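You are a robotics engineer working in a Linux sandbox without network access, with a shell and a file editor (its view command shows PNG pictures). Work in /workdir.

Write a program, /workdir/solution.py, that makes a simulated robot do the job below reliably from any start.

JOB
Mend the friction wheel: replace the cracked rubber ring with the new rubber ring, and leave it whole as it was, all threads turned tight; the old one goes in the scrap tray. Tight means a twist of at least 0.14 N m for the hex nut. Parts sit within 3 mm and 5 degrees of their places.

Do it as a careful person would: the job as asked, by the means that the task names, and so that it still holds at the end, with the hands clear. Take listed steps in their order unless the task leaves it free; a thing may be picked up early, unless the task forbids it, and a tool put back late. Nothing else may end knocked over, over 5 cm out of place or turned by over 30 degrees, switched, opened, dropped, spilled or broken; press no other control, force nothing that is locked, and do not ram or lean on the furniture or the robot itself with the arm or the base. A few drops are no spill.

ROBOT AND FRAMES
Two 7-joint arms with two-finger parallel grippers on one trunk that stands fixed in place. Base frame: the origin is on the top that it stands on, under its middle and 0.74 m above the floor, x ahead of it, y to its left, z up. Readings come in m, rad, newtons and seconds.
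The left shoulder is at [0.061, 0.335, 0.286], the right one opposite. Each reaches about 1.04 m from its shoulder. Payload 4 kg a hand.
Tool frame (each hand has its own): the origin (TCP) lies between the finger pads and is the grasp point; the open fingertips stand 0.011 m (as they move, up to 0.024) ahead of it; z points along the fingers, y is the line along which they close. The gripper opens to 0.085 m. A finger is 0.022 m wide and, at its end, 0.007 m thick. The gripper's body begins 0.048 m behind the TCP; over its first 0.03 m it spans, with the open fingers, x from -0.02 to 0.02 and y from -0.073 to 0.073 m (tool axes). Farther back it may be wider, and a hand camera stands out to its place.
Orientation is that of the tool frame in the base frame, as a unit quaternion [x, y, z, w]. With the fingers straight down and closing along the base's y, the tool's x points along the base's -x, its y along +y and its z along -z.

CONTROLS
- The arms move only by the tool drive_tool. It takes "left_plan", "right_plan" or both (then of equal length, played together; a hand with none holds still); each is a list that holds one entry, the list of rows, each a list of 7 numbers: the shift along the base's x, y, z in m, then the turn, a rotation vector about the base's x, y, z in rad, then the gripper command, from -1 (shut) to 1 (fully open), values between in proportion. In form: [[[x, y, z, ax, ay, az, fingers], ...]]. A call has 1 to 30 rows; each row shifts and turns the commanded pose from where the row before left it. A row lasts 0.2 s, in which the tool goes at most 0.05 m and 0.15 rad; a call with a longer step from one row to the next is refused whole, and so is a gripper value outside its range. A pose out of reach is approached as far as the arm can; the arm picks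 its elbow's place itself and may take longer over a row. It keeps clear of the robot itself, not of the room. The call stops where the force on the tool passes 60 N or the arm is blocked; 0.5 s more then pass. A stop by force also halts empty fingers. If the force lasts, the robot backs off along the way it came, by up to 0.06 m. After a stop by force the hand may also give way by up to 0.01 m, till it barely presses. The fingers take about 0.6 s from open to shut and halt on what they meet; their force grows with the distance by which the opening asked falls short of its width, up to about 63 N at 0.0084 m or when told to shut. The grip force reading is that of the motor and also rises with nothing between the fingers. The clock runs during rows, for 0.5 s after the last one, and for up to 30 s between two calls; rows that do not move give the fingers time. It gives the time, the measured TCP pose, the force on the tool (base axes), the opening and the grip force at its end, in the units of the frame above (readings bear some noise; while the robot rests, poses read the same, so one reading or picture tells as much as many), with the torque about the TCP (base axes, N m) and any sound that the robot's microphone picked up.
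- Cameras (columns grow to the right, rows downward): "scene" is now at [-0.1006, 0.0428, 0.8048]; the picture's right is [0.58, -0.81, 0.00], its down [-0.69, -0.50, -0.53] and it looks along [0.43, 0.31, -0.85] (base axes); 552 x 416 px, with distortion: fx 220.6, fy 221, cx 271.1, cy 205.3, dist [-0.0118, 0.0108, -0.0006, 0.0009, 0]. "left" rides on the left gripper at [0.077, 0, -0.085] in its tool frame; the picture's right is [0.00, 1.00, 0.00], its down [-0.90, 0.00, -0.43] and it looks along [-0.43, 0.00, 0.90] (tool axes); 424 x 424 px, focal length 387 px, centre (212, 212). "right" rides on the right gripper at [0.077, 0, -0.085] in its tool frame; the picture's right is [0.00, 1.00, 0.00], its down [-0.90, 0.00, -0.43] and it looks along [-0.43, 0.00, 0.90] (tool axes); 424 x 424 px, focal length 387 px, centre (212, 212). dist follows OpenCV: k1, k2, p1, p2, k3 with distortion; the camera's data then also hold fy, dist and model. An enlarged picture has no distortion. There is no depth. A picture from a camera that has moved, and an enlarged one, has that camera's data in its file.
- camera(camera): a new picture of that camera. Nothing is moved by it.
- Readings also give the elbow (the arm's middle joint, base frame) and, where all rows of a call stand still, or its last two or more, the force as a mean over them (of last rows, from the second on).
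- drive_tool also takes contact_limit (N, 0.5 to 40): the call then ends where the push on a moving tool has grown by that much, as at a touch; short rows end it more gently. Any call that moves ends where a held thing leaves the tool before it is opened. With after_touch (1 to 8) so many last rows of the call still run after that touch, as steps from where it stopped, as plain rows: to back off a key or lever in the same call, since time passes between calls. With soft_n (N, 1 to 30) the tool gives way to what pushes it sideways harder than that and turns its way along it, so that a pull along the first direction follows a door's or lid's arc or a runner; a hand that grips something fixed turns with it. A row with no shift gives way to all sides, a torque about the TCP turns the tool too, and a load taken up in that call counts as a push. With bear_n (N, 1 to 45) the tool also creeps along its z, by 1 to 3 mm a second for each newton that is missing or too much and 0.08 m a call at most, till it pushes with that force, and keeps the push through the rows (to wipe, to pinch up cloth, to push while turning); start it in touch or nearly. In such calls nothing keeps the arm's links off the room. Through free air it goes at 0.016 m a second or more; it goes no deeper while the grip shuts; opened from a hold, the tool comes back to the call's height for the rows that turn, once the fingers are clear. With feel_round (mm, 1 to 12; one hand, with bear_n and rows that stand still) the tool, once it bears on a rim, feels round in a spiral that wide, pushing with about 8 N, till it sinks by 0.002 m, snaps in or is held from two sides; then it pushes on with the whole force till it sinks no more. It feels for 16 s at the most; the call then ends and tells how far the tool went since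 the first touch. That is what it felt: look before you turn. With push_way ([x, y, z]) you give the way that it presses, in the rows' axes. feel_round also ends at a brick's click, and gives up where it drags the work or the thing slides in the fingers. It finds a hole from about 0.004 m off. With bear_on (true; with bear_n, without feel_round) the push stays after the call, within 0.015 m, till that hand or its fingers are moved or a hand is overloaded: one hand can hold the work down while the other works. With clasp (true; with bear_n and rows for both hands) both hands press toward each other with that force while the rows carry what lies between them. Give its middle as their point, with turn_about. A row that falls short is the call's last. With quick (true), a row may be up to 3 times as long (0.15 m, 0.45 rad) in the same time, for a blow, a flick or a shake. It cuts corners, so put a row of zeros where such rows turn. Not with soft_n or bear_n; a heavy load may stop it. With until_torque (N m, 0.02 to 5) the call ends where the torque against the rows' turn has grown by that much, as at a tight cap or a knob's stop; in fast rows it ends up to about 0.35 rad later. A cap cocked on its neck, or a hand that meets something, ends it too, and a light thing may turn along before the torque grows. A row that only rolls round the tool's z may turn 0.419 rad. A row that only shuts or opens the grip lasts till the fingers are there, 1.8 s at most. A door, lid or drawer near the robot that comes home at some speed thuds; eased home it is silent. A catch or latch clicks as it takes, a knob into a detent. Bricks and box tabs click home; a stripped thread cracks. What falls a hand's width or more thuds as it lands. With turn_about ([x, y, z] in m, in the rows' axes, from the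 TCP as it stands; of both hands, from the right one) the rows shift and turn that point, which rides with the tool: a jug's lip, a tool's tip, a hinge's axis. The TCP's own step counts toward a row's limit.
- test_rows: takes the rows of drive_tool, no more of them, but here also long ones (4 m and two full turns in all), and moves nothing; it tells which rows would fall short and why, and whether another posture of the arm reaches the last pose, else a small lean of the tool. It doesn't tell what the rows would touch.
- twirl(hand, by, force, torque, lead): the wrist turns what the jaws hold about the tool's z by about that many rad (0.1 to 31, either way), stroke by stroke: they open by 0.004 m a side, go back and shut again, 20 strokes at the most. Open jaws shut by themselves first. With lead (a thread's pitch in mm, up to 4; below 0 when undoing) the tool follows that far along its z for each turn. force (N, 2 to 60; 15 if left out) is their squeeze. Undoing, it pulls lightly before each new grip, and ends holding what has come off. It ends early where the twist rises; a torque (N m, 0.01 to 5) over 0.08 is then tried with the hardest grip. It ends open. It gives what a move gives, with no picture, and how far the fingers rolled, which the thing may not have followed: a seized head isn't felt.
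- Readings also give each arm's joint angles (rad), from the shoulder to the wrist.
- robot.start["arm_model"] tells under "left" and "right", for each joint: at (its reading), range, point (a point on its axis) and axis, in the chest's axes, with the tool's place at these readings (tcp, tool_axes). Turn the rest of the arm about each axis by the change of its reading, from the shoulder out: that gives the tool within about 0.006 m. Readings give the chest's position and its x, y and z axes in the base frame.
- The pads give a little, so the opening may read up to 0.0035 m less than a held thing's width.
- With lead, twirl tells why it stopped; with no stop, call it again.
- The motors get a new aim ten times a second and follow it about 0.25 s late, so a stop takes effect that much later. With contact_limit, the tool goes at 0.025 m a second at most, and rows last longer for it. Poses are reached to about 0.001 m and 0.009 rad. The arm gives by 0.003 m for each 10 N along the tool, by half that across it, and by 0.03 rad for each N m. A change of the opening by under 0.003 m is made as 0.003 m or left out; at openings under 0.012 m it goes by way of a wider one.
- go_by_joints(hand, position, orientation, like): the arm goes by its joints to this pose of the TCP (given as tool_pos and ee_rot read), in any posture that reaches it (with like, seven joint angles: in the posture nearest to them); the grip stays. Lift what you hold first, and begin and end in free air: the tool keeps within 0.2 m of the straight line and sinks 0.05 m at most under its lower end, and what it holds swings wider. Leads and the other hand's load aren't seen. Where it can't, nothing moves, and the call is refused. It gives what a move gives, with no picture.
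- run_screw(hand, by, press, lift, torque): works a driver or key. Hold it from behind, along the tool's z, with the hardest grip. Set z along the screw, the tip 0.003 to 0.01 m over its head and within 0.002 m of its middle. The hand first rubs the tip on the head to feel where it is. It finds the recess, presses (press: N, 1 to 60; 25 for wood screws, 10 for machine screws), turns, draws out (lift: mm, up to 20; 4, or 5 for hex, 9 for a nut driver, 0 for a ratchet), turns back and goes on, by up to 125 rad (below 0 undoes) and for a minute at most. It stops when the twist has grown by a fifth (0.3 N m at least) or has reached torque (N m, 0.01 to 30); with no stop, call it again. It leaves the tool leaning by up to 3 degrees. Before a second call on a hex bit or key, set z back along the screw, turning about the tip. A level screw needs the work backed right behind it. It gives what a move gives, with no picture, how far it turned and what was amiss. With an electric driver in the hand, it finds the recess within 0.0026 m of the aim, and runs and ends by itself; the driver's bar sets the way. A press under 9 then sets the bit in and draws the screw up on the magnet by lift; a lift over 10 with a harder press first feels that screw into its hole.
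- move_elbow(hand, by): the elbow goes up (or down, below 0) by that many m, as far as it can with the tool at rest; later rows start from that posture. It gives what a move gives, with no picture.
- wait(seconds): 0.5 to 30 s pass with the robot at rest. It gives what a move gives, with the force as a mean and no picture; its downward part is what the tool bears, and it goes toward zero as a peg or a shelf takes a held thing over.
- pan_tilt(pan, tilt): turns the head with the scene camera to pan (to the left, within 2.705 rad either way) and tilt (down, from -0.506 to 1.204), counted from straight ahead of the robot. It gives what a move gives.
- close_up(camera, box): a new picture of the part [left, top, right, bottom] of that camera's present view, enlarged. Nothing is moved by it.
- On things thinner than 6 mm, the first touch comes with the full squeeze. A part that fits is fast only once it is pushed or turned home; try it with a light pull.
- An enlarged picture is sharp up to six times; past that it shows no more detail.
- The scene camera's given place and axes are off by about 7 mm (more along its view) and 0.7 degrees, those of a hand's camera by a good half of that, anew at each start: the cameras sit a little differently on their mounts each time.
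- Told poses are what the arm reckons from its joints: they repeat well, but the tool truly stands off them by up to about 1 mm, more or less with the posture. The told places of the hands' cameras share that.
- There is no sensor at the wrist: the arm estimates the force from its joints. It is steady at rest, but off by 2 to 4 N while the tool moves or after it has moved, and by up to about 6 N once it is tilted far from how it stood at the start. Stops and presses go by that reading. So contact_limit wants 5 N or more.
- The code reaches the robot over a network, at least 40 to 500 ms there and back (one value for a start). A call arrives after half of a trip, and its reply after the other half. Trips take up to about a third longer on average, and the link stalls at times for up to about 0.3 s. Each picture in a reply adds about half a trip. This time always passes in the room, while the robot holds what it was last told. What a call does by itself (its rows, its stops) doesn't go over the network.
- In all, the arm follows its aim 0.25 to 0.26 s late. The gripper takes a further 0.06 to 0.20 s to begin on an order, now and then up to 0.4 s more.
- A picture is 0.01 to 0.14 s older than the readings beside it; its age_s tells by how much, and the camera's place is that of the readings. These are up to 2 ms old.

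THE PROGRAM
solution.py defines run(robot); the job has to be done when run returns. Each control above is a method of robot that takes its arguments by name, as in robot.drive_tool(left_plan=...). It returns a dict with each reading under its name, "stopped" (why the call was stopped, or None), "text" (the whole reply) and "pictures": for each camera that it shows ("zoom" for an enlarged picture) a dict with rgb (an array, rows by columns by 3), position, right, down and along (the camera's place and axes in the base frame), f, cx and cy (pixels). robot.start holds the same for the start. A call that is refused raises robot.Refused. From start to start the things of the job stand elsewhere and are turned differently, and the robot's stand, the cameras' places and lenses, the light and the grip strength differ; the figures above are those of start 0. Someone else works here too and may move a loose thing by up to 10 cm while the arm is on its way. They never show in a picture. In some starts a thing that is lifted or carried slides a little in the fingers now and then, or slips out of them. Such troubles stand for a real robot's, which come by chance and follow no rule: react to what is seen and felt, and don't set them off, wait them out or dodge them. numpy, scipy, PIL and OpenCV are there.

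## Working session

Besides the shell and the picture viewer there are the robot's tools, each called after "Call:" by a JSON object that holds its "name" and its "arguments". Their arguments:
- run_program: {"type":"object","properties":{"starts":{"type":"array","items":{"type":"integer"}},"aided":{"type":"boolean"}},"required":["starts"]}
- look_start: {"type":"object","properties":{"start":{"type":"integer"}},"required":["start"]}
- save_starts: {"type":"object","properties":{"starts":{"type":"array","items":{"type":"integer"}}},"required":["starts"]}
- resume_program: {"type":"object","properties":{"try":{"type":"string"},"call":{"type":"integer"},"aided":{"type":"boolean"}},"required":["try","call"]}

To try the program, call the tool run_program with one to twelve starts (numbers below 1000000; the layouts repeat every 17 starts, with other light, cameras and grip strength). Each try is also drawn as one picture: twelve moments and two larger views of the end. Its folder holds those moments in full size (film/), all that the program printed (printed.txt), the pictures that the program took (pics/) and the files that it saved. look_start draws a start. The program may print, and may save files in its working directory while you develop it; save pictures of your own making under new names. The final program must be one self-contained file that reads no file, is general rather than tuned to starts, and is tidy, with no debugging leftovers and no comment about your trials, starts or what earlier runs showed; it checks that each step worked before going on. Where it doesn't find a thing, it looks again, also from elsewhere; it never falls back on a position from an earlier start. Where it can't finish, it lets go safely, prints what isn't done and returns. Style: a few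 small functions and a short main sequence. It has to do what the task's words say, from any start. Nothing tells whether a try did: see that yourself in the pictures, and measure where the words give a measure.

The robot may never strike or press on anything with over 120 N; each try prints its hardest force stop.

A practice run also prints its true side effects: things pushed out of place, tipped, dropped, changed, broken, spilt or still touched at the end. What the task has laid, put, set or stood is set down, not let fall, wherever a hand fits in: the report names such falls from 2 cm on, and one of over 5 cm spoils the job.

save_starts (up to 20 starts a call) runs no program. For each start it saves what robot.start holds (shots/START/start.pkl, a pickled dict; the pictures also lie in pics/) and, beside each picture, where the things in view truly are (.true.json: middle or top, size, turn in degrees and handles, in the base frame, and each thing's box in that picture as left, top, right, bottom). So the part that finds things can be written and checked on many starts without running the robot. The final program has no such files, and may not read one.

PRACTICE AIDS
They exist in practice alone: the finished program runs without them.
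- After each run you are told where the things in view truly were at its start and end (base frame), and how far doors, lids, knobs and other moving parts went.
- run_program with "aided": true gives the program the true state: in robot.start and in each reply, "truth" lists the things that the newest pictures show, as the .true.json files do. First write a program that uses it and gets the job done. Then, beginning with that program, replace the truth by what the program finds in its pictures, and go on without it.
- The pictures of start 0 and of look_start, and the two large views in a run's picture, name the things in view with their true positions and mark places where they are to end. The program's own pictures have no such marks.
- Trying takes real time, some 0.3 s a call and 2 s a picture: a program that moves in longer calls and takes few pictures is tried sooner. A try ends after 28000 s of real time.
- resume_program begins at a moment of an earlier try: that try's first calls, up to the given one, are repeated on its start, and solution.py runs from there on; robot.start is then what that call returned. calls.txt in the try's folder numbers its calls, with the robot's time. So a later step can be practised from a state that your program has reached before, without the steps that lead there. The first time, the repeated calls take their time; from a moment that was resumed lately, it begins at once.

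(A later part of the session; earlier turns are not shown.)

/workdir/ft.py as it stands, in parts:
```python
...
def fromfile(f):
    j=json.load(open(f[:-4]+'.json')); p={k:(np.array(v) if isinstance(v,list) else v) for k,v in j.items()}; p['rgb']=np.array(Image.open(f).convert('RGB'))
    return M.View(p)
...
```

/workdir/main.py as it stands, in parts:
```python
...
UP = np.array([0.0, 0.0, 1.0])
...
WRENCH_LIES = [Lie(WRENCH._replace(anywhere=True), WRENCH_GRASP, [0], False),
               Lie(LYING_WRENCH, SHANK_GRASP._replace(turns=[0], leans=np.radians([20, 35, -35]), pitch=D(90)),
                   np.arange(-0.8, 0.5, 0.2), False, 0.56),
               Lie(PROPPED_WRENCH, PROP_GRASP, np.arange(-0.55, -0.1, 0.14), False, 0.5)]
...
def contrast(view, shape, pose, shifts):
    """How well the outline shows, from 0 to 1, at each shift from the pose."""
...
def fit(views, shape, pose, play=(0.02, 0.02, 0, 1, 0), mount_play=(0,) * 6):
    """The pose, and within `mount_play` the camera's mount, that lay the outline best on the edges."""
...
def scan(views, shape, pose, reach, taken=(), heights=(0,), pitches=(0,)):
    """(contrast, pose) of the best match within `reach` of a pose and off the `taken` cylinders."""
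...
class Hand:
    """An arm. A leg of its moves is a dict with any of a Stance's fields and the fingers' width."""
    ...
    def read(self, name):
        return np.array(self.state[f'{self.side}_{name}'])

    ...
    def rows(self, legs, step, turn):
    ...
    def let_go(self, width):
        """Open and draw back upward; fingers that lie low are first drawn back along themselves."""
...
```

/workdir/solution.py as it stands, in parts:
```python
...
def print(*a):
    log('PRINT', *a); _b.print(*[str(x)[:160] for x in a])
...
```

Call:
{"name": "resume_program", "arguments": {"try": "runs/044_start22", "call": 45, "aided": true}}

```text
start 22: the program ran to its end; ended at 730 s after 221 calls; force stops 0; side effects: none; picture: runs/049_start22/film.png
truly, at the start (base frame, m): new rubber ring middle [0.291, -0.594, 0.007], turned 103.0 degrees; side plate middle [0.2, -0.32, 0.056], turned 90.0 degrees; cracked rubber ring middle [0.2, -0.32, 0.04], turned 90.0 degrees; scrap top [0.255, -0.004, 0.004], turned 101.0 degrees; scrap tray middle [0.255, -0.004, 0.015], turned 101.0 degrees
truly, at the end (base frame, m): new rubber ring middle [0.291, -0.594, 0.007], turned 103.0 degrees; side plate middle [0.2, -0.32, 0.056], turned 90.0 degrees; hex nut middle [0.165, -0.32, 0.055], turned 180.0 degrees; hex nut middle [0.217, -0.29, 0.055], turned 180.0 degrees; cracked rubber ring middle [0.2, -0.32, 0.04], turned 90.0 degrees; scrap top [0.255, -0.004, 0.004], turned 101.0 degrees; leaflet middle [-0.133, -0.432, 0.133], turned 90.0 degrees; scrap tray middle [0.255, -0.004, 0.015], turned 101.0 degrees
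Trying again: the left arm stopped: out of reach
Giving up, as ENOUGH. Not done: take the wheel apart, change the ring, put the wheel together, tighten the nuts
```

Call:
{"name": "resume_program", "arguments": {"try": "runs/044_start24", "call": 48, "aided": true}}

```text
start 24: the program ran to its end; ended at 987 s after 248 calls; force stops 0; side effects: fw wrench on the floor; picture: runs/050_start24/film.png
truly, at the start (base frame, m): new rubber ring middle [0.277, -0.495, 0.007], turned -22.0 degrees; side plate middle [0.2, -0.27, 0.056], turned 90.0 degrees; cracked rubber ring middle [0.2, -0.27, 0.04], turned 90.0 degrees; scrap top [0.194, 0.059, 0.004], turned 72.0 degrees
truly, at the end (base frame, m): new rubber ring middle [0.277, -0.495, 0.007], turned -22.0 degrees; side plate middle [0.2, -0.27, 0.056], turned 90.0 degrees; cracked rubber ring middle [0.2, -0.27, 0.04], turned 90.0 degrees; scrap top [0.194, 0.059, 0.004], turned 72.0 degrees; scrap tray middle [0.194, 0.059, 0.015], turned 72.0 degrees
Giving up, as the wrench is not to be found. Not done: take the wheel apart, change the ring, put the wheel together, tighten the nuts
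```

```bash
cd /workdir; sed -n '/>> bring  wrench/,$p' runs/048_start21/log.txt | grep -v "test:\|park" | cut -c1-190 | head -90
```

```text
>> bring  wrench    t=131
>> search  wrench t=131
   #34 drive r t=134 tip [ 0.2578 -0.6358  0.1699] y0 l0 w0.0851 g0 F [2 1 2] q [-0.3  0.4  0.9  1.4]  
   #35 go_by r t=138 tip [ 0.2578 -0.6364  0.1698] y0 l0 w0.0851 g0 F [0 1 2] q [-1.2  0.3 -0.2  0.9]  
   #37 drive l t=143 tip [ 0.1202 -0.0403  0.1914] y-121 l0 w0.0851 g0 F [1 0 1] q [ 0.7  0.4 -1.   0.3]  
   #38 camera left
   #40 drive l t=147 tip [ 0.1202 -0.0398  0.1932] y-41 l-0 w0.0851 g0 F [0 0 0] q [ 1.   0.3 -0.6 -0.9]  
   #41 camera left
FALLEN 1 wrench lie0 far 0.00 [ 0.2174 -0.0273 -0.0164] [-87.   0.] 1s [([0.1, -0.05, 0.028], 30.0, 67)]
FALLEN 2 wrench lie1 far 0.25 [ 0.208   0.0109 -0.0057] [-77.   9.] 21s [([0.1, -0.05, 0.028], 30.0, 67)]
FALLEN 3 wrench lie2 far 0.61 [ 0.1388 -0.0271  0.0043] [-150.  -25.] 12s [([0.1, -0.05, 0.028], 30.0, 67)]
   #43 drive l t=180 tip [ 0.1391 -0.0274  0.1499] y-118 l-0 w0.0851 g0 F [0 1 0] q [ 0.7  0.5 -0.9  0.3]  
   #44 camera left
   #46 drive l t=184 tip [ 0.1389 -0.0276  0.1502] y-38 l0 w0.0851 g0 F [0 1 1] q [ 0.9  0.4 -0.5 -0.9]  
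   #47 camera left
FALLEN 4 wrench lie0 close 0.00 [ 0.2013 -0.0342 -0.015 ] [-92.   0.] 0s [([0.1, -0.05, 0.028], 30.0, 67)]
FALLEN 5 wrench lie1 close 0.35 [ 0.1421 -0.0248  0.0155] [-149.  -13.] 5s [([0.1, -0.05, 0.028], 30.0, 67)]
FALLEN 6 wrench lie2 close 0.64 [ 0.1382 -0.0266  0.0009] [-150.  -26.] 3s [([0.1, -0.05, 0.028], 30.0, 67)]
<< search  wrench -> None
<< spots wrench ['left', 'right'] 6 [ 0.36 -0.22  0.  ]
<< choose_grip  left wrench  -> None
<< spots wrench ['right', 'right'] 6 [ 0.36 -0.22  0.  ]
   #54 drive l t=197 tip [0.3514 0.3352 0.1694] y-0 l-0 w0.0851 g0 F [-1  0  1] q [-0.   0.1  0.   0. ]  
<< choose_grip  right wrench  -> None
<< spots wrench ['left', 'right'] 6 [ 0.36 -0.22  0.  ]
<< choose_grip  left wrench  -> (0.0000 0.0000 [ 0.1382 -0.0266  0.0009] y-150 l-26)
>> take  left wrench 0.0000 0.0000 [ 0.1382 -0.0266  0.0009] y-150 l-26 t=197
   #59 drive l t=205 tip [ 0.098  -0.0504  0.1281] y-150 l-25 w0.0256 g0 F [0 1 0] q [ 0.5  0.5 -0.7  1.6]  
   #60 drive l t=211 tip [ 0.1383 -0.0265 -0.008 ] y-150 l-25 w0.0256 g0 F [0 2 1] q [ 0.7  0.8 -0.6  1.6] contact_limit=7 
   #61 drive l t=212 tip [ 0.1386 -0.0264 -0.0062] y-150 l-25 w0.0083 g65 F [0 2 0] q [ 0.7  0.8 -0.6  1.6]  
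   #62 drive l t=214 tip [ 0.1379 -0.026   0.0238] y-150 l-25 w0.0083 g65 F [ 0  1 -2] q [ 0.6  0.7 -0.7  1.6] contact_limit=20 
<< take  left wrench 0.0000 0.0000 [ 0.1382 -0.0266  0.0009] y-150 l-26 -> True
   #63 drive l t=216 tip [ 0.1382 -0.0262  0.044 ] y-150 l-26 w0.0083 g65 F [-1  1 -2] q [ 0.6  0.7 -0.7  1.5] contact_limit=20 
>> set_aside  left  t=216
<< spots wrench ['left', 'right'] 6 [ 0.36 -0.22  0.  ]
   #65 drive l t=220 tip [ 0.363  -0.1783  0.0848] y-150 l0 w0.0083 g65 F [-1  0 -1] q [ 1.   0.9 -0.3  1.3]  
   #66 drive l t=223 tip [ 0.3603 -0.1804  0.0408] y-150 l0 w0.0083 g65 F [-1  0  0] q [ 1.   0.9 -0.3  1.3] contact_limit=7 stopped in row 14 (left hand): the force on the tool changed by a
   #67 drive l t=224 tip [ 0.3602 -0.1805  0.0437] y-150 l0 w0.0083 g64 F [-2  1 -1] q [ 1.   0.9 -0.3  1.3]  
   #68 drive l t=226 tip [ 0.3599 -0.1804  0.0401] y-150 l0 w0.0083 g65 F [0 0 0] q [ 1.   0.9 -0.3  1.3] contact_limit=7 stopped in row 5 (left hand): the force on the tool changed by as mu
   #69 drive l t=227 tip [ 0.3596 -0.1804  0.0431] y-150 l0 w0.0083 g65 F [ 0  0 -1] q [ 1.   0.9 -0.3  1.3]  
<< put  left  -> 0.0401
   #70 drive l t=229 tip [ 0.3598 -0.18    0.073 ] y-150 l0 w0.0083 g65 F [-1  0 -2] q [ 1.   0.9 -0.3  1.3] contact_limit=20 
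   #72 drive l t=233 tip [0.36   0.2001 0.0551] y-120 l0 w0.0083 g64 F [-1 -2  0] q [ 0.4  0.5 -0.2  1.3]  
   #73 drive l t=235 tip [0.3601 0.1997 0.039 ] y-120 l-0 w0.0083 g65 F [-1  0 -2] q [ 0.4  0.5 -0.2  1.3] contact_limit=7 stopped in row 7 (left hand): the force on the tool changed by as m
   #74 drive l t=236 tip [0.36   0.2001 0.0421] y-120 l-0 w0.0083 g65 F [ 0  0 -2] q [ 0.4  0.5 -0.2  1.3]  
   #75 drive l t=238 tip [0.3601 0.1997 0.0399] y-120 l0 w0.0083 g65 F [ 0 -1  0] q [ 0.4  0.5 -0.2  1.3] contact_limit=7 stopped in row 4 (left hand): the force on the tool changed by as mu
   #76 drive l t=239 tip [0.3606 0.2001 0.0428] y-120 l0 w0.0083 g65 F [ 0  0 -1] q [ 0.4  0.5 -0.2  1.3]  
<< put  left  -> 0.0399
   #77 drive l t=241 tip [0.338  0.1613 0.079 ] y-120 l0 w0.0253 g0 F [ 0  1 -1] q [ 0.4  0.4 -0.2  1.4]  
<< release  left -> None
   #78 camera left ('socket ', [0.34, 0.16, 0.03], 65.0, 69) ('scrap t', [0.319, 0.216, 0.015], 90.0, 0)
<< sight  wrench  -> True [ 0.301   0.1029  0.     -2.3175  0.    ]
<< set_aside  left  -> None
   #79 drive l t=247 tip [0.3508 0.3355 0.1703] y0 l0 w0.0848 g0 F [-1  0  0] q [0.2 0.1 0.2 0.1]  
<< choose_grip  right wrench  -> (3.1416 0.4363 [0.301  0.1029 0.    ] y47 l25)
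>> take  right wrench 3.1416 0.4363 [0.301  0.1029 0.    ] y47 l25 t=247
   #82 drive r t=254 tip [0.2933 0.0711 0.1267] y46 l24 w0.0851 g0 F [2 0 2] q [ 0.7  0.9 -0.6 -0.5]  
   #83 drive r t=256 tip [0.2939 0.0954 0.1268] y47 l25 w0.0403 g0 F [2 1 1] q [ 0.8  1.  -0.6 -0.4]  
   #84 camera right
<< sight  wrench  -> True [ 0.3061  0.1668  0.006  -3.6372  0.    ]
<< take  right wrench 3.1416 0.4363 [0.301  0.1029 0.    ] y47 l25 -> False
<< choose_grip  right wrench  -> (0.0000 0.4363 [0.3061 0.1668 0.006 ] y152 l25)
>> take  right wrench 0.0000 0.4363 [0.3061 0.1668 0.006 ] y152 l25 t=256
   #87 drive r t=261 tip [0.3154 0.1622 0.1338] y151 l25 w0.0403 g0 F [1 1 1] q [ 1.   0.9 -0.8  0.8]  
   #88 camera right
<< sight  wrench  -> True [ 0.2718  0.1669  0.006  -3.4808  0.    ]
<< take  right wrench 0.0000 0.4363 [0.3061 0.1668 0.006 ] y152 l25 -> False
<< choose_grip  right wrench  -> (0.0000 0.4363 [0.2718 0.1669 0.006 ] y161 l25)
>> take  right wrench 0.0000 0.4363 [0.2718 0.1669 0.006 ] y161 l25 t=261
   #92 drive r t=264 tip [0.2819 0.1632 0.1328] y161 l25 w0.0403 g0 F [1 0 1] q [ 1.   0.9 -0.8  0.8]  
   #93 camera right
<< sight  wrench  -> True [ 0.2617  0.1582  0.006  -3.3387  0.    ]
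<< take  right wrench 0.0000 0.4363 [0.2718 0.1669 0.006 ] y161 l25 -> False
<< choose_grip  right wrench  -> (0.0000 0.4363 [0.2617 0.1582 0.006 ] y169 l25)
>> take  right wrench 0.0000 0.4363 [0.2617 0.1582 0.006 ] y169 l25 t=264
   #97 drive r t=266 tip [0.2718 0.1563 0.1329] y169 l25 w0.0403 g0 F [1 1 2] q [ 1.   0.9 -0.9  0.9]  
   #98 camera right
<< sight  wrench  -> True [ 0.2525  0.1491  0.006  -3.2212  0.    ]
<< take  right wrench 0.0000 0.4363 [0.2617 0.1582 0.006 ] y169 l25 -> False
<< choose_grip  right wrench  -> (0.0000 0.4363 [0.2525 0.1491 0.006 ] y175 l25)
>> take  right wrench 0.0000 0.4363 [0.2525 0.1491 0.006 ] y175 l25 t=266
   #102 drive r t=268 tip [0.2625 0.148  0.1331] y175 l25 w0.0403 g0 F [1 0 2] q [ 0.9  0.8 -0.9  0.9]  
   #103 camera right
<< sight  wrench  -> True [ 0.217   0.1476  0.006  -3.5204  0.    ]
<< take  right wrench 0.0000 0.4363 [0.2525 0.1491 0.006 ] y175 l25 -> False
PRINT Giving up, as the work on the wrench keeps going wrong. Not done: take the wheel apart, change the ring, put the wheel together, tighten the nuts
   #104 drive r t=271 tip [0.2628 0.1476 0.1832] y175 l25 w0.0483 g0 F [1 1 0] q [ 0.9  0.7 -0.9  1. ]  
   #105 drive r t=278 tip [ 0.258  -0.6104  0.1702] y6 l1 w0.0483 g0 F [1 2 2] q [-1.1  0.2 -0.2  1. ]  
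   #106 drive r t=280 tip [ 0.2572 -0.6363  0.1699] y0 l-0 w0.0851 g0 F [1 0 2] q [-1.1  0.3 -0.1  1. ]  
END t=280 calls 106 tests 38
```

```bash
cd /workdir && sed -n '/>> bring  wrench/,$p' runs/050_start24/log.txt | grep -v "test:\|park" | cut -c1-190 | head -50
```

```text
>> bring  wrench    t=126
>> search  wrench t=126
   #31 drive r t=131 tip [ 0.1897 -0.6711  0.17  ] y0 l-0 w0.0853 g0 F [0 2 0] q [-0.8  0.3  0.6  1.4]  
   #33 drive l t=138 tip [ 0.3213 -0.301   0.1909] y-108 l0 w0.0853 g0 F [-1  0  2] q [ 1.1  1.1 -0.3  0.6]  
   #34 camera left
   #36 drive l t=141 tip [ 0.3206 -0.2999  0.1926] y-28 l-0 w0.0853 g0 F [0 0 2] q [ 1.1  1.1 -0.2 -0.7]  
   #37 camera left
FALLEN 1 wrench lie0 far 0.26 [ 0.232  -0.2881  0.0425] [-41.   0.] 1s [([0.308, -0.321, 0.028], 60.0, 67)]
FALLEN 2 wrench lie1 far 0.41 [ 0.2695 -0.3203  0.067 ] [-172.   14.] 22s [([0.308, -0.321, 0.028], 60.0, 67)]
FALLEN 3 wrench lie2 far 0.58 [ 0.3306 -0.2809  0.005 ] [-120.  -25.] 11s [([0.308, -0.321, 0.028], 60.0, 67)]
   #39 drive l t=176 tip [ 0.3303 -0.28    0.1505] y-127 l0 w0.0853 g0 F [-1 -2  2] q [ 1.   1.  -0.4  0.9]  
   #40 camera left
   #42 drive l t=180 tip [ 0.33   -0.2816  0.151 ] y-26 l-0 w0.0853 g0 F [ 1 -1  3] q [ 1.1  1.  -0.1 -0.7]  
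   #43 camera left
FALLEN 4 wrench lie0 close 0.31 [ 0.281  -0.3079  0.0014] [-67.   0.] 0s [([0.308, -0.321, 0.028], 60.0, 67)]
FALLEN 5 wrench lie1 close 0.32 [ 0.3384 -0.2796  0.0184] [-124.  -16.] 4s [([0.308, -0.321, 0.028], 60.0, 67)]
FALLEN 6 wrench lie2 close 0.67 [ 0.3319 -0.2784  0.009 ] [-120.  -22.] 2s [([0.308, -0.321, 0.028], 60.0, 67)]
<< search  wrench -> None
<< spots wrench ['left', 'right'] 6 [ 0.34 -0.22  0.  ]
<< choose_grip  left wrench  -> None
<< spots wrench ['right', 'right'] 6 [ 0.34 -0.22  0.  ]
<< choose_grip  right wrench  -> None
<< spots wrench ['left', 'right'] 6 [ 0.34 -0.22  0.  ]
<< choose_grip  left wrench  -> (0.0000 0.0000 [ 0.3319 -0.2784  0.009 ] y-120 l-22)
>> take  left wrench 0.0000 0.0000 [ 0.3319 -0.2784  0.009 ] y-120 l-22 t=180
   #46 drive l t=192 tip [ 0.3092 -0.32    0.1354] y-120 l-23 w0.0247 g0 F [-1 -2  4] q [ 0.8  1.  -0.7  0.9]  
   #47 drive l t=199 tip [ 0.3316 -0.278   0.0015] y-120 l-22 w0.0247 g0 F [ 0 -2  4] q [ 0.8  1.1 -0.6  0.9] contact_limit=7 
   #48 drive l t=200 tip [ 0.3314 -0.2779  0.0035] y-120 l-22 w0.0088 g62 F [-3 -3  4] q [ 0.8  1.1 -0.6  0.9]  
   #49 drive l t=202 tip [ 0.3315 -0.2779  0.0345] y-120 l-22 w0.0088 g62 F [ 0 -2  0] q [ 0.8  1.1 -0.6  0.9] contact_limit=20 
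<< take  left wrench 0.0000 0.0000 [ 0.3319 -0.2784  0.009 ] y-120 l-22 -> True
   #50 drive l t=204 tip [ 0.3307 -0.2782  0.0539] y-120 l-22 w0.0088 g62 F [ 0 -2  0] q [ 0.8  1.1 -0.6  0.9] contact_limit=20 
>> set_aside  left  t=204
<< spots wrench ['left', 'right'] 6 [ 0.34 -0.22  0.  ]
   #52 drive l t=206 tip [ 0.3421 -0.1999  0.0876] y-150 l-1 w0.0088 g62 F [ 0 -4  5] q [ 0.9  1.  -0.6  1.1]  
   #53 drive l t=208 tip [ 0.341  -0.1989  0.0926] y-150 l-0 w0.0088 g61 F [-1  0  0] q [ 0.9  1.  -0.6  1.1] contact_limit=7 stopped in row 4 (left hand): the force on the tool changed by a
   #54 drive l t=209 tip [ 0.3409 -0.1991  0.0963] y-150 l0 w0.0088 g62 F [ 0 -3  1] q [ 0.9  1.  -0.6  1.1]  
   #55 drive l t=210 tip [ 0.3398 -0.1998  0.0923] y-150 l0 w0.0088 g62 F [1 0 2] q [ 0.9  1.  -0.6  1.1] contact_limit=7 stopped in row 5 (left hand): the force on the tool changed by as mu
   #56 drive l t=211 tip [ 0.3393 -0.1992  0.0948] y-150 l0 w0.0088 g62 F [ 0 -3  2] q [ 0.9  1.  -0.6  1.1]  
<< put  left  -> 0.0923
   #57 drive l t=214 tip [ 0.3391 -0.1995  0.1253] y-150 l0 w0.0088 g61 F [-1  0  0] q [ 0.9  0.9 -0.6  1.2] contact_limit=20 
   #59 drive l t=216 tip [ 0.3203 -0.1598  0.0909] y-120 l-0 w0.0088 g62 F [-2 -1  2] q [ 0.9  0.9 -0.5  0.7]  
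   #60 drive l t=219 tip [ 0.3202 -0.1613  0.0462] y-120 l-0 w0.0088 g62 F [ 1 -1  1] q [ 0.9  0.9 -0.5  0.6] contact_limit=7 stopped in row 14 (left hand): the force on the tool changed by 
   #61 drive l t=220 tip [ 0.3203 -0.1602  0.0503] y-120 l0 w0.0088 g62 F [ 0 -1  2] q [ 0.9  0.9 -0.5  0.6]  
   #62 drive l t=222 tip [ 0.32   -0.16    0.0449] y-120 l-0 w0.0088 g62 F [ 0 -3  5] q [ 0.9  0.9 -0.5  0.7] contact_limit=7 stopped in row 5 (left hand): the force on the tool changed by a
   #63 drive l t=223 tip [ 0.3201 -0.1602  0.0478] y-120 l-0 w0.0088 g61 F [-2 -3  1] q [ 0.9  0.9 -0.5  0.7]  
<< put  left  -> 0.0449
   #64 drive l t=225 tip [ 0.2961 -0.1998  0.0861] y-120 l-0 w0.0255 g0 F [0 0 2] q [ 0.9  0.9 -0.5  0.7]  
<< release  left -> None
   #65 camera left ('hex nut', [0.165, -0.27, 0.055], 91.0, 0) ('socket ', [0.31, -0.201, 0.009], -3.0, 91)
<< sight  wrench  -> True [ 0.2615 -0.2571  0.     -2.9852  0.    ]
```

```bash
cd /workdir && sed -n '/#65 camera/,$p' runs/050_start24/log.txt | grep -v "test:\|park" | cut -c1-170 | grep -v "far 0\.[0-4]" | head -75
```

```text
   #65 camera left ('hex nut', [0.165, -0.27, 0.055], 91.0, 0) ('socket ', [0.31, -0.201, 0.009], -3.0, 91)
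<< sight  wrench  -> True [ 0.2615 -0.2571  0.     -2.9852  0.    ]
<< set_aside  left  -> None
   #66 drive l t=232 tip [0.3513 0.3358 0.1693] y0 l0 w0.0853 g0 F [ 1 -1  2] q [0.  0.1 0.1 0.1]  
<< choose_grip  right wrench  -> (3.1416 0.4363 [ 0.2615 -0.2571  0.    ] y9 l25)
>> take  right wrench 3.1416 0.4363 [ 0.2615 -0.2571  0.    ] y9 l25 t=232
   #69 drive r t=238 tip [ 0.2508 -0.2583  0.1268] y9 l25 w0.0403 g0 F [1 1 0] q [ 0.4  0.4  0.1 -0. ]  
   #70 camera right
<< sight  wrench  -> False
<< take  right wrench 3.1416 0.4363 [ 0.2615 -0.2571  0.    ] y9 l25 -> False
>> search  wrench t=238
   #71 drive r t=244 tip [ 0.1906 -0.671   0.1702] y0 l0 w0.0853 g0 F [0 1 0] q [-0.8  0.3  0.5  1.4]  
   #73 drive l t=250 tip [ 0.2621 -0.2572  0.1934] y-112 l-0 w0.0853 g0 F [ 2 -1  0] q [ 1.   0.9 -0.5  0.5]  
   #74 camera left
   #76 drive l t=253 tip [ 0.2614 -0.2575  0.1927] y-31 l0 w0.0853 g0 F [-1 -1  1] q [ 1.2  0.8 -0.2 -0.8]  
   #77 camera left
FALLEN 8 wrench lie1 far 0.69 [ 0.3129 -0.1491  0.015 ] [-93.   4.] 21s [([0.31, -0.201, 0.009], -3.0, 91)]
FALLEN 9 wrench lie2 far 0.51 [ 0.241  -0.3308 -0.0031] [ 71. -17.] 12s [([0.31, -0.201, 0.009], -3.0, 91)]
   #79 drive l t=287 tip [ 0.3124 -0.1494  0.1608] y-102 l0 w0.0853 g0 F [ 0 -3  2] q [ 0.8  0.7 -0.5  0.4]  
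   #80 camera left
   #82 drive l t=292 tip [ 0.313  -0.1497  0.1605] y-3 l0 w0.0853 g0 F [-1 -1  2] q [ 1.   0.7 -0.1 -1.1]  
   #83 camera left
FALLEN 10 wrench lie0 close 0.07 [ 0.2575 -0.2072  0.0115] [23.  0.] 0s [([0.31, -0.201, 0.009], -3.0, 91)]
FALLEN 11 wrench lie1 close 0.67 [ 0.3116 -0.149   0.003 ] [-93.  -4.] 4s [([0.31, -0.201, 0.009], -3.0, 91)]
FALLEN 12 wrench lie2 close 0.47 [ 0.3173 -0.1504  0.02  ] [-91.  -5.] 3s [([0.31, -0.201, 0.009], -3.0, 91)]
<< search  wrench -> None
<< spots wrench ['left', 'right'] 6 [ 0.34 -0.22  0.  ]
<< choose_grip  left wrench  -> (0.0000 -1.2217 [ 0.3116 -0.149   0.003 ] y-93 l16)
>> take  left wrench 0.0000 -1.2217 [ 0.3116 -0.149   0.003 ] y-93 l16 t=292
   #86 drive l t=304 tip [ 0.3083 -0.1971  0.1296] y-93 l16 w0.0247 g0 F [-1 -2  1] q [ 1.1  1.  -0.3  0.3]  
   #87 drive l t=311 tip [ 0.3125 -0.1489  0.0036] y-93 l16 w0.0247 g0 F [0 0 3] q [ 1.1  1.2 -0.3  0.2] contact_limit=7 stopped in row 30 (left hand): the force on the t
   #88 drive l t=312 tip [ 0.3122 -0.1487  0.0053] y-93 l16 w0.0088 g61 F [-1 -2  2] q [ 1.1  1.2 -0.3  0.2]  
   #89 drive l t=314 tip [ 0.3119 -0.1487  0.0356] y-93 l16 w0.0088 g62 F [ 0  0 -1] q [ 1.1  1.1 -0.3  0.3] contact_limit=20 
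<< take  left wrench 0.0000 -1.2217 [ 0.3116 -0.149   0.003 ] y-93 l16 -> True
   #90 drive l t=316 tip [ 0.3118 -0.1486  0.0555] y-93 l16 w0.0088 g62 F [0 0 0] q [ 1.1  1.1 -0.3  0.3] contact_limit=20 
>> set_aside  left  t=316
<< spots wrench ['left', 'right'] 6 [ 0.34 -0.22  0.  ]
   #92 drive l t=322 tip [ 0.3182 -0.1582  0.0905] y-30 l-70 w0.0088 g62 F [-5 -4  2] q [ 1.8  0.8  0.2 -0. ]  
   #93 drive l t=328 tip [ 0.3209 -0.1607 -0.0008] y-31 l-70 w0.0088 g61 F [-5 -3  5] q [ 1.4  1.1 -0.2 -0. ] contact_limit=7 stopped in row 23 (left hand): the force on 
<< put  left  -> -0.0008
   #94 drive l t=330 tip [ 0.3178 -0.1594  0.0475] y-31 l-70 w0.0247 g0 F [-6 -4  1] q [ 1.4  1.1 -0.2 -0. ]  
<< release  left -> None
<< set_aside  left  -> None
>> search  wrench t=330
   #96 drive l t=335 tip [ 0.3196 -0.1597  0.1935] y-102 l0 w0.0244 g0 F [0 0 1] q [1.2 0.6 0.2 0.8]   heard: thud, thud, thud
   #97 camera left
   #99 drive l t=339 tip [ 0.3203 -0.1603  0.1914] y-3 l-0 w0.0244 g0 F [0 0 2] q [ 1.4  0.7  0.6 -0.8]  
   #100 camera left
   #102 drive l t=374 tip [ 0.379  -0.0558  0.1935] y-111 l0 w0.0247 g0 F [ 0 -2  2] q [1.  0.5 0.1 1.1]  
   #103 camera left
   #105 drive l t=379 tip [ 0.3806 -0.056   0.1924] y-1 l0 w0.0247 g0 F [-1  1  2] q [ 1.2  0.6  0.6 -0.6]  
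   #106 camera left
   #108 drive l t=408 tip [ 0.2605 -0.0559  0.1917] y-103 l0 w0.0247 g0 F [ 1 -1  2] q [1.2 0.4 0.2 0.8]  
   #109 camera left
   #111 drive l t=412 tip [ 0.2601 -0.0558  0.1929] y-23 l-0 w0.0247 g0 F [0 1 2] q [ 1.4  0.4  0.5 -0.5]  
   #112 camera left
   #114 drive l t=446 tip [ 0.2004 -0.1601  0.1931] y-115 l0 w0.0247 g0 F [1 0 2] q [1.3 0.5 0.1 0.8]  
   #115 camera left
   #117 drive l t=450 tip [ 0.1995 -0.1597  0.192 ] y-34 l-0 w0.0247 g0 F [-1 -2  0] q [ 1.5  0.6  0.4 -0.5]  
   #118 camera left
   #120 drive l t=484 tip [ 0.2601 -0.2643  0.1917] y-112 l-0 w0.0244 g0 F [0 1 2] q [1.3 0.8 0.1 0.7]  
   #121 camera left
   #123 drive l t=488 tip [ 0.2603 -0.2645  0.1929] y-32 l0 w0.0247 g0 F [ 0 -2  1] q [ 1.4  0.9  0.4 -0.5]  
   #124 camera left
   #126 drive l t=522 tip [ 0.2611 -0.2152  0.1423] y-110 l0 w0.0244 g0 F [ 1 -4  1] q [1.3 0.8 0.1 0.7]  
   #127 camera left
   #129 drive l t=525 tip [ 0.2623 -0.2142  0.1427] y-30 l-0 w0.0244 g0 F [-1 -1  2] q [ 1.4  0.8  0.4 -0.5]  
   #130 camera left
FALLEN 28 wrench lie0 close 0.24 [ 0.2277 -0.2717  0.005 ] [-63.   0.] 0s []
FALLEN 29 wrench lie1 close 0.36 [ 0.2663 -0.2285  0.0552] [-94.  -6.] 5s []
FALLEN 30 wrench lie2 close 0.32 [ 0.2674 -0.2289  0.0555] [-98. -15.] 3s []
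   #132 drive l t=537 tip [ 0.3802 -0.2632  0.1928] y-122 l0 w0.0244 g0 F [-1 -1  2] q [1.1 1.  0.1 1.1]  
   #133 camera left
   #135 drive l t=542 tip [ 0.3797 -0.2639  0.1927] y-2 l0 w0.0244 g0 F [-1 -2  1] q [ 1.1  1.   0.3 -1. ]  
   #136 camera left
```

```bash
cd /workdir && sed -n '/>> bring  wrench/,$p' runs/049_start22/log.txt | grep -v "test:\|park\|camera" | cut -c1-150 | grep -v "far 0\.[0-4]" | head -70
```

```text
>> bring  wrench    t=133
>> search  wrench t=133
   #30 drive r t=138 tip [ 0.1648 -0.6792  0.1692] y-0 l-0 w0.0853 g0 F [0 1 0] q [-1.3  0.3 -0.   1.3]  
   #32 drive l t=145 tip [ 0.3401 -0.3782  0.1761] y57 l25 w0.0853 g0 F [0 0 0] q [ 1.1  1.1  0.1 -2. ]  
   #34 drive l t=152 tip [0.3504 0.3343 0.1704] y0 l0 w0.0853 g0 F [ 1 -2  0] q [0.2 0.1 0.3 0.1]  
   #36 drive r t=155 tip [ 0.3128 -0.4827  0.1868] y-73 l15 w0.0853 g0 F [-1  2  0] q [-0.7  0.3  0.  -0.5]  
   #39 drive r t=160 tip [ 0.3001 -0.4401  0.1925] y36 l-0 w0.0853 g0 F [-2  1  0] q [-0.7  0.  -0.2  1.1]  
FALLEN 3 wrench lie2 far 0.72 [ 0.3226 -0.4311  0.0096] [-176.  -23.] 12s [([0.273, -0.434, 0.028], 4.0, 67)]
   #41 drive r t=194 tip [ 0.1654 -0.6797  0.1696] y0 l0 w0.0853 g0 F [-2  3 -1] q [-1.2  0.3  0.1  1.3]  
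   #43 drive l t=201 tip [ 0.3542 -0.3784  0.1415] y59 l25 w0.0853 g0 F [0 1 0] q [ 1.   1.1  0.1 -1.9]  
   #45 drive l t=208 tip [0.3515 0.3346 0.1702] y0 l0 w0.0853 g0 F [ 0 -2 -1] q [0.2 0.1 0.3 0.1]  
   #47 drive r t=212 tip [ 0.3227 -0.4303  0.1553] y-70 l0 w0.0853 g0 F [-1  1  1] q [-0.4  0.1 -0.  -0.9]  
   #50 drive r t=216 tip [ 0.3232 -0.4315  0.1552] y40 l-0 w0.0853 g0 F [0 2 1] q [-0.6  0.1 -0.2  1. ]  
FALLEN 4 wrench lie0 close 0.28 [ 0.2638 -0.3886  0.0085] [-99.   0.] 0s [([0.273, -0.434, 0.028], 4.0, 67)]
FALLEN 5 wrench lie1 close 0.36 [ 0.3239 -0.4297  0.013 ] [-177.  -28.] 4s [([0.273, -0.434, 0.028], 4.0, 67)]
FALLEN 6 wrench lie2 close 0.69 [ 0.3226 -0.4307  0.0097] [-176.  -23.] 3s [([0.273, -0.434, 0.028], 4.0, 67)]
<< search  wrench -> None
<< spots wrench ['left', 'right'] 6 [ 0.36 -0.26  0.  ]
<< choose_grip  left wrench  -> None
<< spots wrench ['right', 'right'] 6 [ 0.36 -0.3   0.  ]
<< choose_grip  right wrench  -> None
<< spots wrench ['left', 'right'] 6 [ 0.36 -0.26  0.  ]
<< choose_grip  left wrench  -> None
<< spots wrench ['right', 'right'] 6 [ 0.36 -0.3   0.  ]
<< choose_grip  right wrench  -> (3.1416 0.0000 [ 0.3226 -0.4307  0.0097] y4 l23)
>> take  right wrench 3.1416 0.0000 [ 0.3226 -0.4307  0.0097] y4 l23 t=216
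   #54 drive r t=227 tip [ 0.2752 -0.4344  0.1371] y4 l23 w0.0245 g0 F [-1  3  0] q [-0.4  0.4 -0.1  0.2]  
   #55 drive r t=233 tip [ 0.3226 -0.4314 -0.    ] y5 l23 w0.0245 g0 F [-1  3  1] q [-0.3  0.7 -0.1  0.1] contact_limit=7 
   #56 drive r t=235 tip [ 0.3229 -0.4305  0.0023] y5 l23 w0.0088 g58 F [-2  4  2] q [-0.3  0.7 -0.1  0.1]  
   #57 drive r t=237 tip [ 0.3231 -0.4309  0.0327] y5 l23 w0.0088 g58 F [ 0  2 -1] q [-0.3  0.6 -0.1  0.1] contact_limit=20 
<< take  right wrench 3.1416 0.0000 [ 0.3226 -0.4307  0.0097] y4 l23 -> True
   #58 drive r t=239 tip [ 0.3229 -0.4307  0.0526] y5 l23 w0.0088 g58 F [ 0  3 -3] q [-0.3  0.5 -0.1  0.2] contact_limit=20 
>> set_aside  right  t=239
<< spots wrench ['right', 'right'] 6 [ 0.36 -0.3   0.  ]
   #60 drive r t=242 tip [ 0.3416 -0.2425  0.0839] y-60 l0 w0.0088 g58 F [ 0  4 -1] q [ 0.6  0.3  0.2 -1.3]  
   #61 drive r t=246 tip [ 0.341  -0.2399  0.046 ] y-60 l0 w0.0088 g57 F [0 1 2] q [ 0.6  0.5  0.2 -1.3] contact_limit=7 stopped in row 13 (right hand
   #62 drive r t=247 tip [ 0.3402 -0.2402  0.0486] y-60 l0 w0.0088 g57 F [-1  3 -1] q [ 0.6  0.4  0.2 -1.3]  
   #63 drive r t=248 tip [ 0.3405 -0.2401  0.0463] y-60 l0 w0.0088 g58 F [-1  2  0] q [ 0.6  0.5  0.2 -1.3] contact_limit=7 stopped in row 5 (right ha
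   #64 drive r t=249 tip [ 0.3394 -0.2401  0.0493] y-60 l-0 w0.0088 g58 F [0 2 0] q [ 0.6  0.4  0.2 -1.3]  
<< put  right  -> 0.0463
   #65 drive r t=251 tip [ 0.3398 -0.2405  0.0794] y-60 l-0 w0.0088 g58 F [-1  3 -2] q [ 0.6  0.4  0.2 -1.3] contact_limit=20 
   #67 drive r t=253 tip [ 0.3601 -0.2998  0.0909] y-90 l-0 w0.0088 g58 F [1 3 0] q [ 0.6  0.4  0.4 -1.5]  
   #68 drive r t=257 tip [ 0.3598 -0.2997  0.046 ] y-90 l-0 w0.0088 g58 F [-1  1  0] q [ 0.5  0.5  0.3 -1.4] contact_limit=7 stopped in row 13 (right 
   #69 drive r t=258 tip [ 0.3599 -0.3     0.0491] y-90 l-0 w0.0088 g58 F [ 0  2 -1] q [ 0.5  0.5  0.3 -1.4]  
   #70 drive r t=259 tip [ 0.3601 -0.2999  0.0458] y-90 l0 w0.0088 g58 F [-1  2  0] q [ 0.5  0.5  0.3 -1.4] contact_limit=7 stopped in row 5 (right ha
   #71 drive r t=260 tip [ 0.3604 -0.2993  0.0482] y-90 l0 w0.0088 g57 F [ 0  2 -2] q [ 0.5  0.5  0.3 -1.4]  
<< put  right  -> 0.0458
   #72 drive r t=262 tip [ 0.3602 -0.2556  0.0846] y-90 l0 w0.0253 g0 F [-1  2  0] q [ 0.6  0.4  0.4 -1.5]  
<< release  right -> None
<< sight  wrench  -> False
<< set_aside  right  -> None
>> search  wrench t=262
   #74 drive r t=269 tip [ 0.1651 -0.6799  0.1694] y-0 l0 w0.0853 g0 F [-1  2  1] q [-0.8  0.3  0.6  1.5]  
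   #76 drive l t=275 tip [ 0.3786 -0.2601  0.1865] y65 l15 w0.0853 g0 F [0 1 0] q [ 1.   0.8  0.2 -2. ]  
   #78 drive l t=282 tip [0.3504 0.3356 0.1705] y-0 l0 w0.0853 g0 F [ 0 -1  0] q [0.2 0.1 0.2 0.1]  
   #80 drive r t=286 tip [ 0.3605 -0.2996  0.1927] y-53 l-0 w0.0853 g0 F [0 2 1] q [ 0.2  0.1  0.1 -1. ]  
   #83 drive r t=291 tip [ 0.3614 -0.3003  0.1925] y66 l0 w0.0853 g0 F [0 3 1] q [ 0.   0.1 -0.1  1. ]  
FALLEN 9 wrench lie2 far 0.62 [ 0.3622 -0.3284  0.0076] [ 90. -24.] 11s [([0.36, -0.28, 0.028], -90.0, 67)]
   #85 drive r t=326 tip [ 0.1649 -0.6801  0.1692] y0 l0 w0.0853 g0 F [1 2 2] q [-0.8  0.3  0.6  1.5]  
   #87 drive l t=332 tip [ 0.3792 -0.2943  0.1474] y64 l15 w0.0853 g0 F [0 0 0] q [ 1.1  1.   0.2 -2. ]  
   #89 drive l t=338 tip [0.351  0.335  0.1705] y-0 l0 w0.0853 g0 F [ 1 -3  0] q [0.2 0.1 0.2 0.1]  
   #91 drive r t=343 tip [ 0.3622 -0.3279  0.1534] y-59 l-0 w0.0853 g0 F [-1  2  1] q [ 0.4  0.2  0.4 -0.9]  
   #94 drive r t=348 tip [ 0.3624 -0.3287  0.1534] y61 l-0 w0.0853 g0 F [ 0  2 -1] q [0.1 0.2 0.1 1.1]  
FALLEN 10 wrench lie0 close 0.11 [ 0.4007 -0.2795  0.0615] [52.  0.] 0s [([0.36, -0.28, 0.028], -90.0, 67)]
FALLEN 11 wrench lie1 close 0.30 [ 0.3648 -0.3316  0.0145] [ 92. -23.] 5s [([0.36, -0.28, 0.028], -90.0, 67)]
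FALLEN 12 wrench lie2 close 0.59 [ 0.3624 -0.3299  0.0099] [ 90. -22.] 3s [([0.36, -0.28, 0.028], -90.0, 67)]
<< search  wrench -> None
<< spots wrench ['left', 'right'] 6 [ 0.36 -0.26  0.  ]
   #96 drive r t=360 tip [ 0.1652 -0.6792  0.1692] y-0 l-0 w0.0853 g0 F [-1  1  1] q [-0.7  0.3  0.7  1.6]  
   #97 go_by r t=363 tip [ 0.1654 -0.6794  0.1697] y-0 l-0 w0.0853 g0 F [0 1 0] q [-1.3  0.3 -0.1  1.3]  
```

```bash
cd /workdir && tail -n +135 runs/050_start24/calls.txt | head -12; head -3 runs/050_start24/calls.txt; grep -n "" runs/050_start24/log.txt | sed -n '/#92 drive/,/#96 drive/p' | cut -c1-330; grep -h "l-[4-7][0-9] w0.02" runs/044*/log.txt runs/049*/log.txt | cut -c1-140 | head; grep -h -A1 "l-[4-7][0-9] w0.00" runs/044*/log.txt runs/049*/log.txt | grep -A3 -h contact_limit=7 | head -0; for f in runs/044_start{18,27} runs/049_start22; do grep -A2 "l-[4-7][0-9] w0.0[01].*contact_limit=7" $f/log.txt | cut -c1-130; done
```

```text
135 310.6 s drive_tool
136 312.0 s drive_tool
137 314.1 s drive_tool
138 316.0 s drive_tool
139 316.2 s test_rows
140 321.9 s drive_tool
141 328.4 s drive_tool
142 329.9 s drive_tool
143 330.1 s test_rows
144 334.7 s drive_tool
145 334.9 s camera
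146 335.2 s test_rows
1 6.5 s drive_tool
2 8.2 s drive_tool
3 14.7 s drive_tool
131:   #92 drive l t=322 tip [ 0.3182 -0.1582  0.0905] y-30 l-70 w0.0088 g62 F [-5 -4  2] q [ 1.8  0.8  0.2 -0. ]  
132:   #93 drive l t=328 tip [ 0.3209 -0.1607 -0.0008] y-31 l-70 w0.0088 g61 F [-5 -3  5] q [ 1.4  1.1 -0.2 -0. ] contact_limit=7 stopped in row 23 (left hand): the force on the tool changed by as muc
133:<< put  left  -> -0.0008
134:   #94 drive l t=330 tip [ 0.3178 -0.1594  0.0475] y-31 l-70 w0.0247 g0 F [-6 -4  1] q [ 1.4  1.1 -0.2 -0. ]  
135:<< release  left -> None
136:<< set_aside  left  -> None
137:>> search  wrench t=330
138:   #96 drive l t=335 tip [ 0.3196 -0.1597  0.1935] y-102 l0 w0.0244 g0 F [0 0 1] q [1.2 0.6 0.2 0.8]   heard: thud, thud, thud
   #63 drive r t=179 tip [ 0.1814 -0.06    0.1429] y134 l-40 w0.0255 g0 F [-2  0  3] q [-0.5  1.1 -1.6  0.9]  
   #64 drive r t=186 tip [ 0.1494 -0.0254  0.0134] y133 l-40 w0.0255 g0 F [-2 -3  3] q [-0.3  1.3 -1.1  0.8] contact_limit=7 
   #65 drive r t=188 tip [ 0.1494 -0.0256  0.0116] y134 l-40 w0.0255 g0 F [-2 -2  5] q [-0.3  1.3 -1.1  0.8] contact_limit=7 stopped in row 
   #82 drive r t=206 tip [ 0.3601 -0.2802 -0.0001] y-60 l-55 w0.0088 g55 F [ 0  1 -1] q [ 1.6  1.   0.7 -2.5] contact_limit=7 stop
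<< put  right  -> -0.0001
   #83 drive r t=211 tip [ 0.3424 -0.2492  0.1469] y-60 l-0 w0.0248 g0 F [-1  0 -1] q [ 0.6  0.2  0.4 -1.2]  
   #103 drive l t=308 tip [ 0.239  -0.2798  0.0022] y-90 l-70 w0.0087 g60 F [ 0 -1  2] q [ 0.5  1.3 -0.8  0.8] contact_limit=7 sto
   #104 drive l t=309 tip [ 0.2393 -0.2799  0.0055] y-90 l-70 w0.0087 g60 F [-1 -1  1] q [ 0.5  1.3 -0.8  0.8]  
   #105 drive l t=311 tip [ 0.2409 -0.2799  0.0021] y-91 l-70 w0.0087 g60 F [ 0 -2  3] q [ 0.5  1.3 -0.8  0.8] contact_limit=7 sto
   #106 drive l t=312 tip [ 0.2405 -0.2798  0.0049] y-91 l-70 w0.0087 g60 F [ 0 -1  1] q [ 0.5  1.3 -0.8  0.8]  
<< put  left  -> 0.0021
```

```bash
cd /workdir && cp solution.py /tmp/sol_dbg.py && python3 - <<'EOF'
s=open('/workdir/main.py').read()
s+='''

def run(robot):
    h = Hand(robot, 'left'); h.width = 0
    print(h.read('joint angles'), math.degrees(h.lean), h.point)
    back = h.point - 0.05 * h.rot.apply(UP)
    for legs in ([dict(point=back)], [dict(point=back), dict(point=back + UP * 0.07, lean=0)]):
        print(robot.test_rows(left_plan=[h.rows(legs, 0.015, 0.13)[0]])['text'][:600])
    h.let_go(0.025)
    print(h.state['text'][:900])
'''
open('/workdir/solution.py','w').write(s)
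EOF
```

```text
(no output)
```

Call:
{"name": "resume_program", "arguments": {"try": "runs/050_start24", "call": 141, "aided": true}}

```text
start 24: the program ran to its end; ended at 330 s after 3 calls; force stops 0; side effects: none; picture: runs/051_start24/film.png
truly, at the start (base frame, m): new rubber ring middle [0.277, -0.495, 0.007], turned -22.0 degrees; side plate middle [0.2, -0.27, 0.056], turned 90.0 degrees; cracked rubber ring middle [0.2, -0.27, 0.04], turned 90.0 degrees; scrap top [0.194, 0.059, 0.004], turned 72.0 degrees
truly, at the end (base frame, m): new rubber ring middle [0.277, -0.495, 0.007], turned -22.0 degrees; side plate middle [0.2, -0.27, 0.056], turned 90.0 degrees; cracked rubber ring middle [0.2, -0.27, 0.04], turned 90.0 degrees; scrap top [0.194, 0.059, 0.004], turned 72.0 degrees; socket wrench middle [0.314, -0.159, 0.051], turned 59.0 degrees; wrench stand middle [0.11, -0.126, 0.019], turned 80.0 degrees; scrap tray middle [0.194, 0.059, 0.015], turned 72.0 degrees
[ 1.44   1.138 -0.206  2.159 -1.012 -1.463 -0.019] -70.3569831283216 [ 0.32150498 -0.16149947  0.04696514]
left hand would fall short: row 1, 2, 3, 4 (row 1: the arm would meet the robot's body; short by 0.009 m and 0.017 rad; no clear posture reaches the last pose from here; it does with the tool turned by [-0.157, -0.122, -0.175] rad about the base axes)
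left hand would fall short: row 1, 2, 3, 4 (row 1: the arm would meet the robot's body; short by 0.009 m and 0.017 rad; another posture of the arm reaches the last pose)
clock: 330.3
left_tool_pos: [0.2986, -0.1472, 0.0561]
left_ee_rot: [0.789, -0.218, 0.553, 0.155]
left_force: [-4.9, -3.7, 2.6]
left_ft_torque: [-0.05, -0.05, 0.44]
left_gripper_width: 0.0247
left_grasp_force: 0.1
left_joint angles: [1.438, 1.134, -0.206, 2.185, -0.99, -1.471, -0.044]
left_elbow: [0.1157, -0.0469, 0.4649]
left hand out of reach, approached as far as the arm can: row 4 (row 4: the arm would meet the robot's body; short by 0.009 m and 0.0 rad)
right_tool_pos: [0.1903, -0.6709, 0.1949]
right_ee_rot: [1.0, 0.002, -0.003, 0.003]
right_force: [-0.3, 1.0, -0.5]
right_ft_torque: [-0.36, 0.01, -0.15]
right_gripper_width: 0.0853
right_grasp_force: 0.0
right_joint angles: [-0.773, 0.284, 0.541, 1.957, -0.171, 0.942, 1.4]
right_elbow: [0.1421, -0.419, 0.689]
left joints allow a turn about the tool's z of: [0.175, -3.491]
chest position: [0.0001, 0.0, 0.2858]
chest axes: [[1.0, 0.0, 0
```

```bash
cd /workdir && cat > ws.py <<'EOF'
import glob,re,sys,numpy as np,ft,main as M
def scores(run):
    log=open(run+'/log.txt').read().split('\n')
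    cams=[i for i,l in enumerate(log) if re.match(r'\s+#\d+ camera (left|right)',l)]
    pics=sorted(f for f in glob.glob(run+'/pics/*.png') if 'scene' not in f and '/000_' not in f)
    pics=pics[len(pics)-len(cams):]
    for i,f in zip(cams,pics):
        m=re.match(r'<< sight  wrench  .*-> True \[(.*)\]',log[i+1])
        if m:
            pose=np.array(m[1].split(),float); v=ft.fromfile(f)
            s,p=M.scan([v],M.WRENCH,pose,0.012); p=M.fit([v],M.WRENCH,p)
            print(run,f[-13:],pose[:2],round(s,2),M.contrast(v,M.WRENCH,p,np.zeros((1,3))).round(2),M.contrast(v,M.WRENCH_LIES[0].shape,p,np.zeros((1,3))).round(2))
for r in ['runs/048_start21','runs/050_start24']+sorted(glob.glob('runs/040*'))+sorted(glob.glob('runs/041*')): scores(r)
EOF
python3 ws.py
```

```text
runs/048_start21 /157_left.png [0.301  0.1029] 0.47 [0.26] [0.21]
runs/048_start21 164_right.png [0.3061 0.1668] 0.51 [0.35] [0.17]
runs/048_start21 168_right.png [0.2718 0.1669] 0.61 [0.46] [0.31]
runs/048_start21 173_right.png [0.2617 0.1582] 0.51 [0.48] [0.34]
runs/048_start21 178_right.png [0.2525 0.1491] 0.53 [0.45] [0.36]
runs/048_start21 184_right.png [0.217  0.1476] 0.47 [0.29] [0.18]
runs/050_start24 /138_left.png [ 0.2615 -0.2571] 0.59 [0.5] [0.32]
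runs/050_start24 238_right.png [ 0.2278 -0.2497] 0.52 [0.45] [0.49]
runs/050_start24 /331_left.png [0.1228 0.0381] 0.38 [0.36] [0.17]
runs/040_start300 044_right.png [ 0.0694 -0.122 ] 0.91 [0.91] [0.8]
runs/040_start300 070_right.png [ 0.0697 -0.1221] 0.91 [0.91] [0.79]
runs/040_start301 043_right.png [ 0.0742 -0.1182] 0.92 [0.92] [0.75]
runs/040_start301 084_right.png [ 0.0739 -0.1188] 0.92 [0.92] [0.76]
runs/040_start302 /049_left.png [ 0.2478 -0.0612] 0.91 [0.91] [0.8]
runs/040_start303 042_right.png [ 0.107  -0.0728] 0.87 [0.88] [0.78]
runs/040_start303 068_right.png [ 0.1079 -0.0725] 0.89 [0.88] [0.77]
runs/040_start304 043_right.png [ 0.0756 -0.1672] 0.75 [0.73] [0.66]
runs/040_start305 042_right.png [0.1319 0.0088] 0.87 [0.88] [0.79]
runs/040_start306 /051_left.png [0.0728 0.467 ] 0.88 [0.87] [0.76]
runs/040_start307 043_right.png [ 0.0634 -0.0959] 0.91 [0.9] [0.76]
runs/040_start307 048_right.png [ 0.063  -0.0988] 0.9 [0.91] [0.77]
runs/040_start308 042_right.png [ 0.0755 -0.1676] 0.87 [0.87] [0.76]
runs/040_start309 050_right.png [ 0.0981 -0.1635] 0.89 [0.89] [0.76]
runs/040_start310 041_right.png [ 0.0755 -0.1528] 0.89 [0.9] [0.79]
runs/040_start312 /054_left.png [0.0027 0.2014] 0.88 [0.76] [0.54]
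runs/041_start313 042_right.png [ 0.1115 -0.127 ] 0.81 [0.8] [0.65]
runs/041_start314 042_right.png [ 0.106  -0.1825] 0.87 [0.87] [0.8]
runs/041_start314 047_right.png [ 0.1058 -0.1828] 0.86 [0.87] [0.77]
runs/041_start315 041_right.png [ 0.0909 -0.1889] 0.73 [0.73] [0.56]
runs/041_start316 /048_left.png [ 0.2552 -0.139 ] 0.87 [0.85] [0.75]
runs/041_start316 060_right.png [ 0.2546 -0.1381] 0.9 [0.91] [0.82]
runs/041_start316 072_right.png [ 0.2791 -0.0005] 0.82 [0.79] [0.73]
runs/041_start316 /078_left.png [ 0.2797 -0.0006] 0.9 [0.82] [0.6]
runs/041_start317 048_right.png [ 0.0674 -0.1238] 0.9 [0.89] [0.63]
runs/041_start317 052_right.png [ 0.0671 -0.1236] 0.88 [0.81] [0.64]
runs/041_start318 042_right.png [ 0.0737 -0.1185] 0.9 [0.85] [0.66]
runs/041_start318 047_right.png [ 0.0737 -0.1187] 0.91 [0.89] [0.73]
runs/041_start318 158_right.png [ 0.316 -0.06 ] 0.81 [0.63] [0.36]
runs/041_start318 219_right.png [ 0.3204 -0.0856] 0.59 [0.55] [0.32]
runs/041_start319 /049_left.png [ 0.2478 -0.0616] 0.87 [0.88] [0.77]
runs/041_start319 /053_left.png [ 0.2477 -0.0615] 0.9 [0.91] [0.81]
runs/041_start320 042_right.png [ 0.1054 -0.0746] 0.88 [0.88] [0.79]
runs/041_start321 044_right.png [ 0.0733 -0.1669] 0.75 [0.74] [0.72]
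runs/041_start321 071_right.png [ 0.0738 -0.1674] 0.81 [0.77] [0.71]
runs/041_start322 041_right.png [0.1314 0.0119] 0.87 [0.87] [0.78]
runs/041_start323 /052_left.png [0.0748 0.467 ] 0.87 [0.88] [0.79]
runs/041_start324 042_right.png [ 0.0642 -0.1002] 0.9 [0.89] [0.77]
runs/041_start324 046_right.png [ 0.0641 -0.1003] 0.9 [0.9] [0.76]
```

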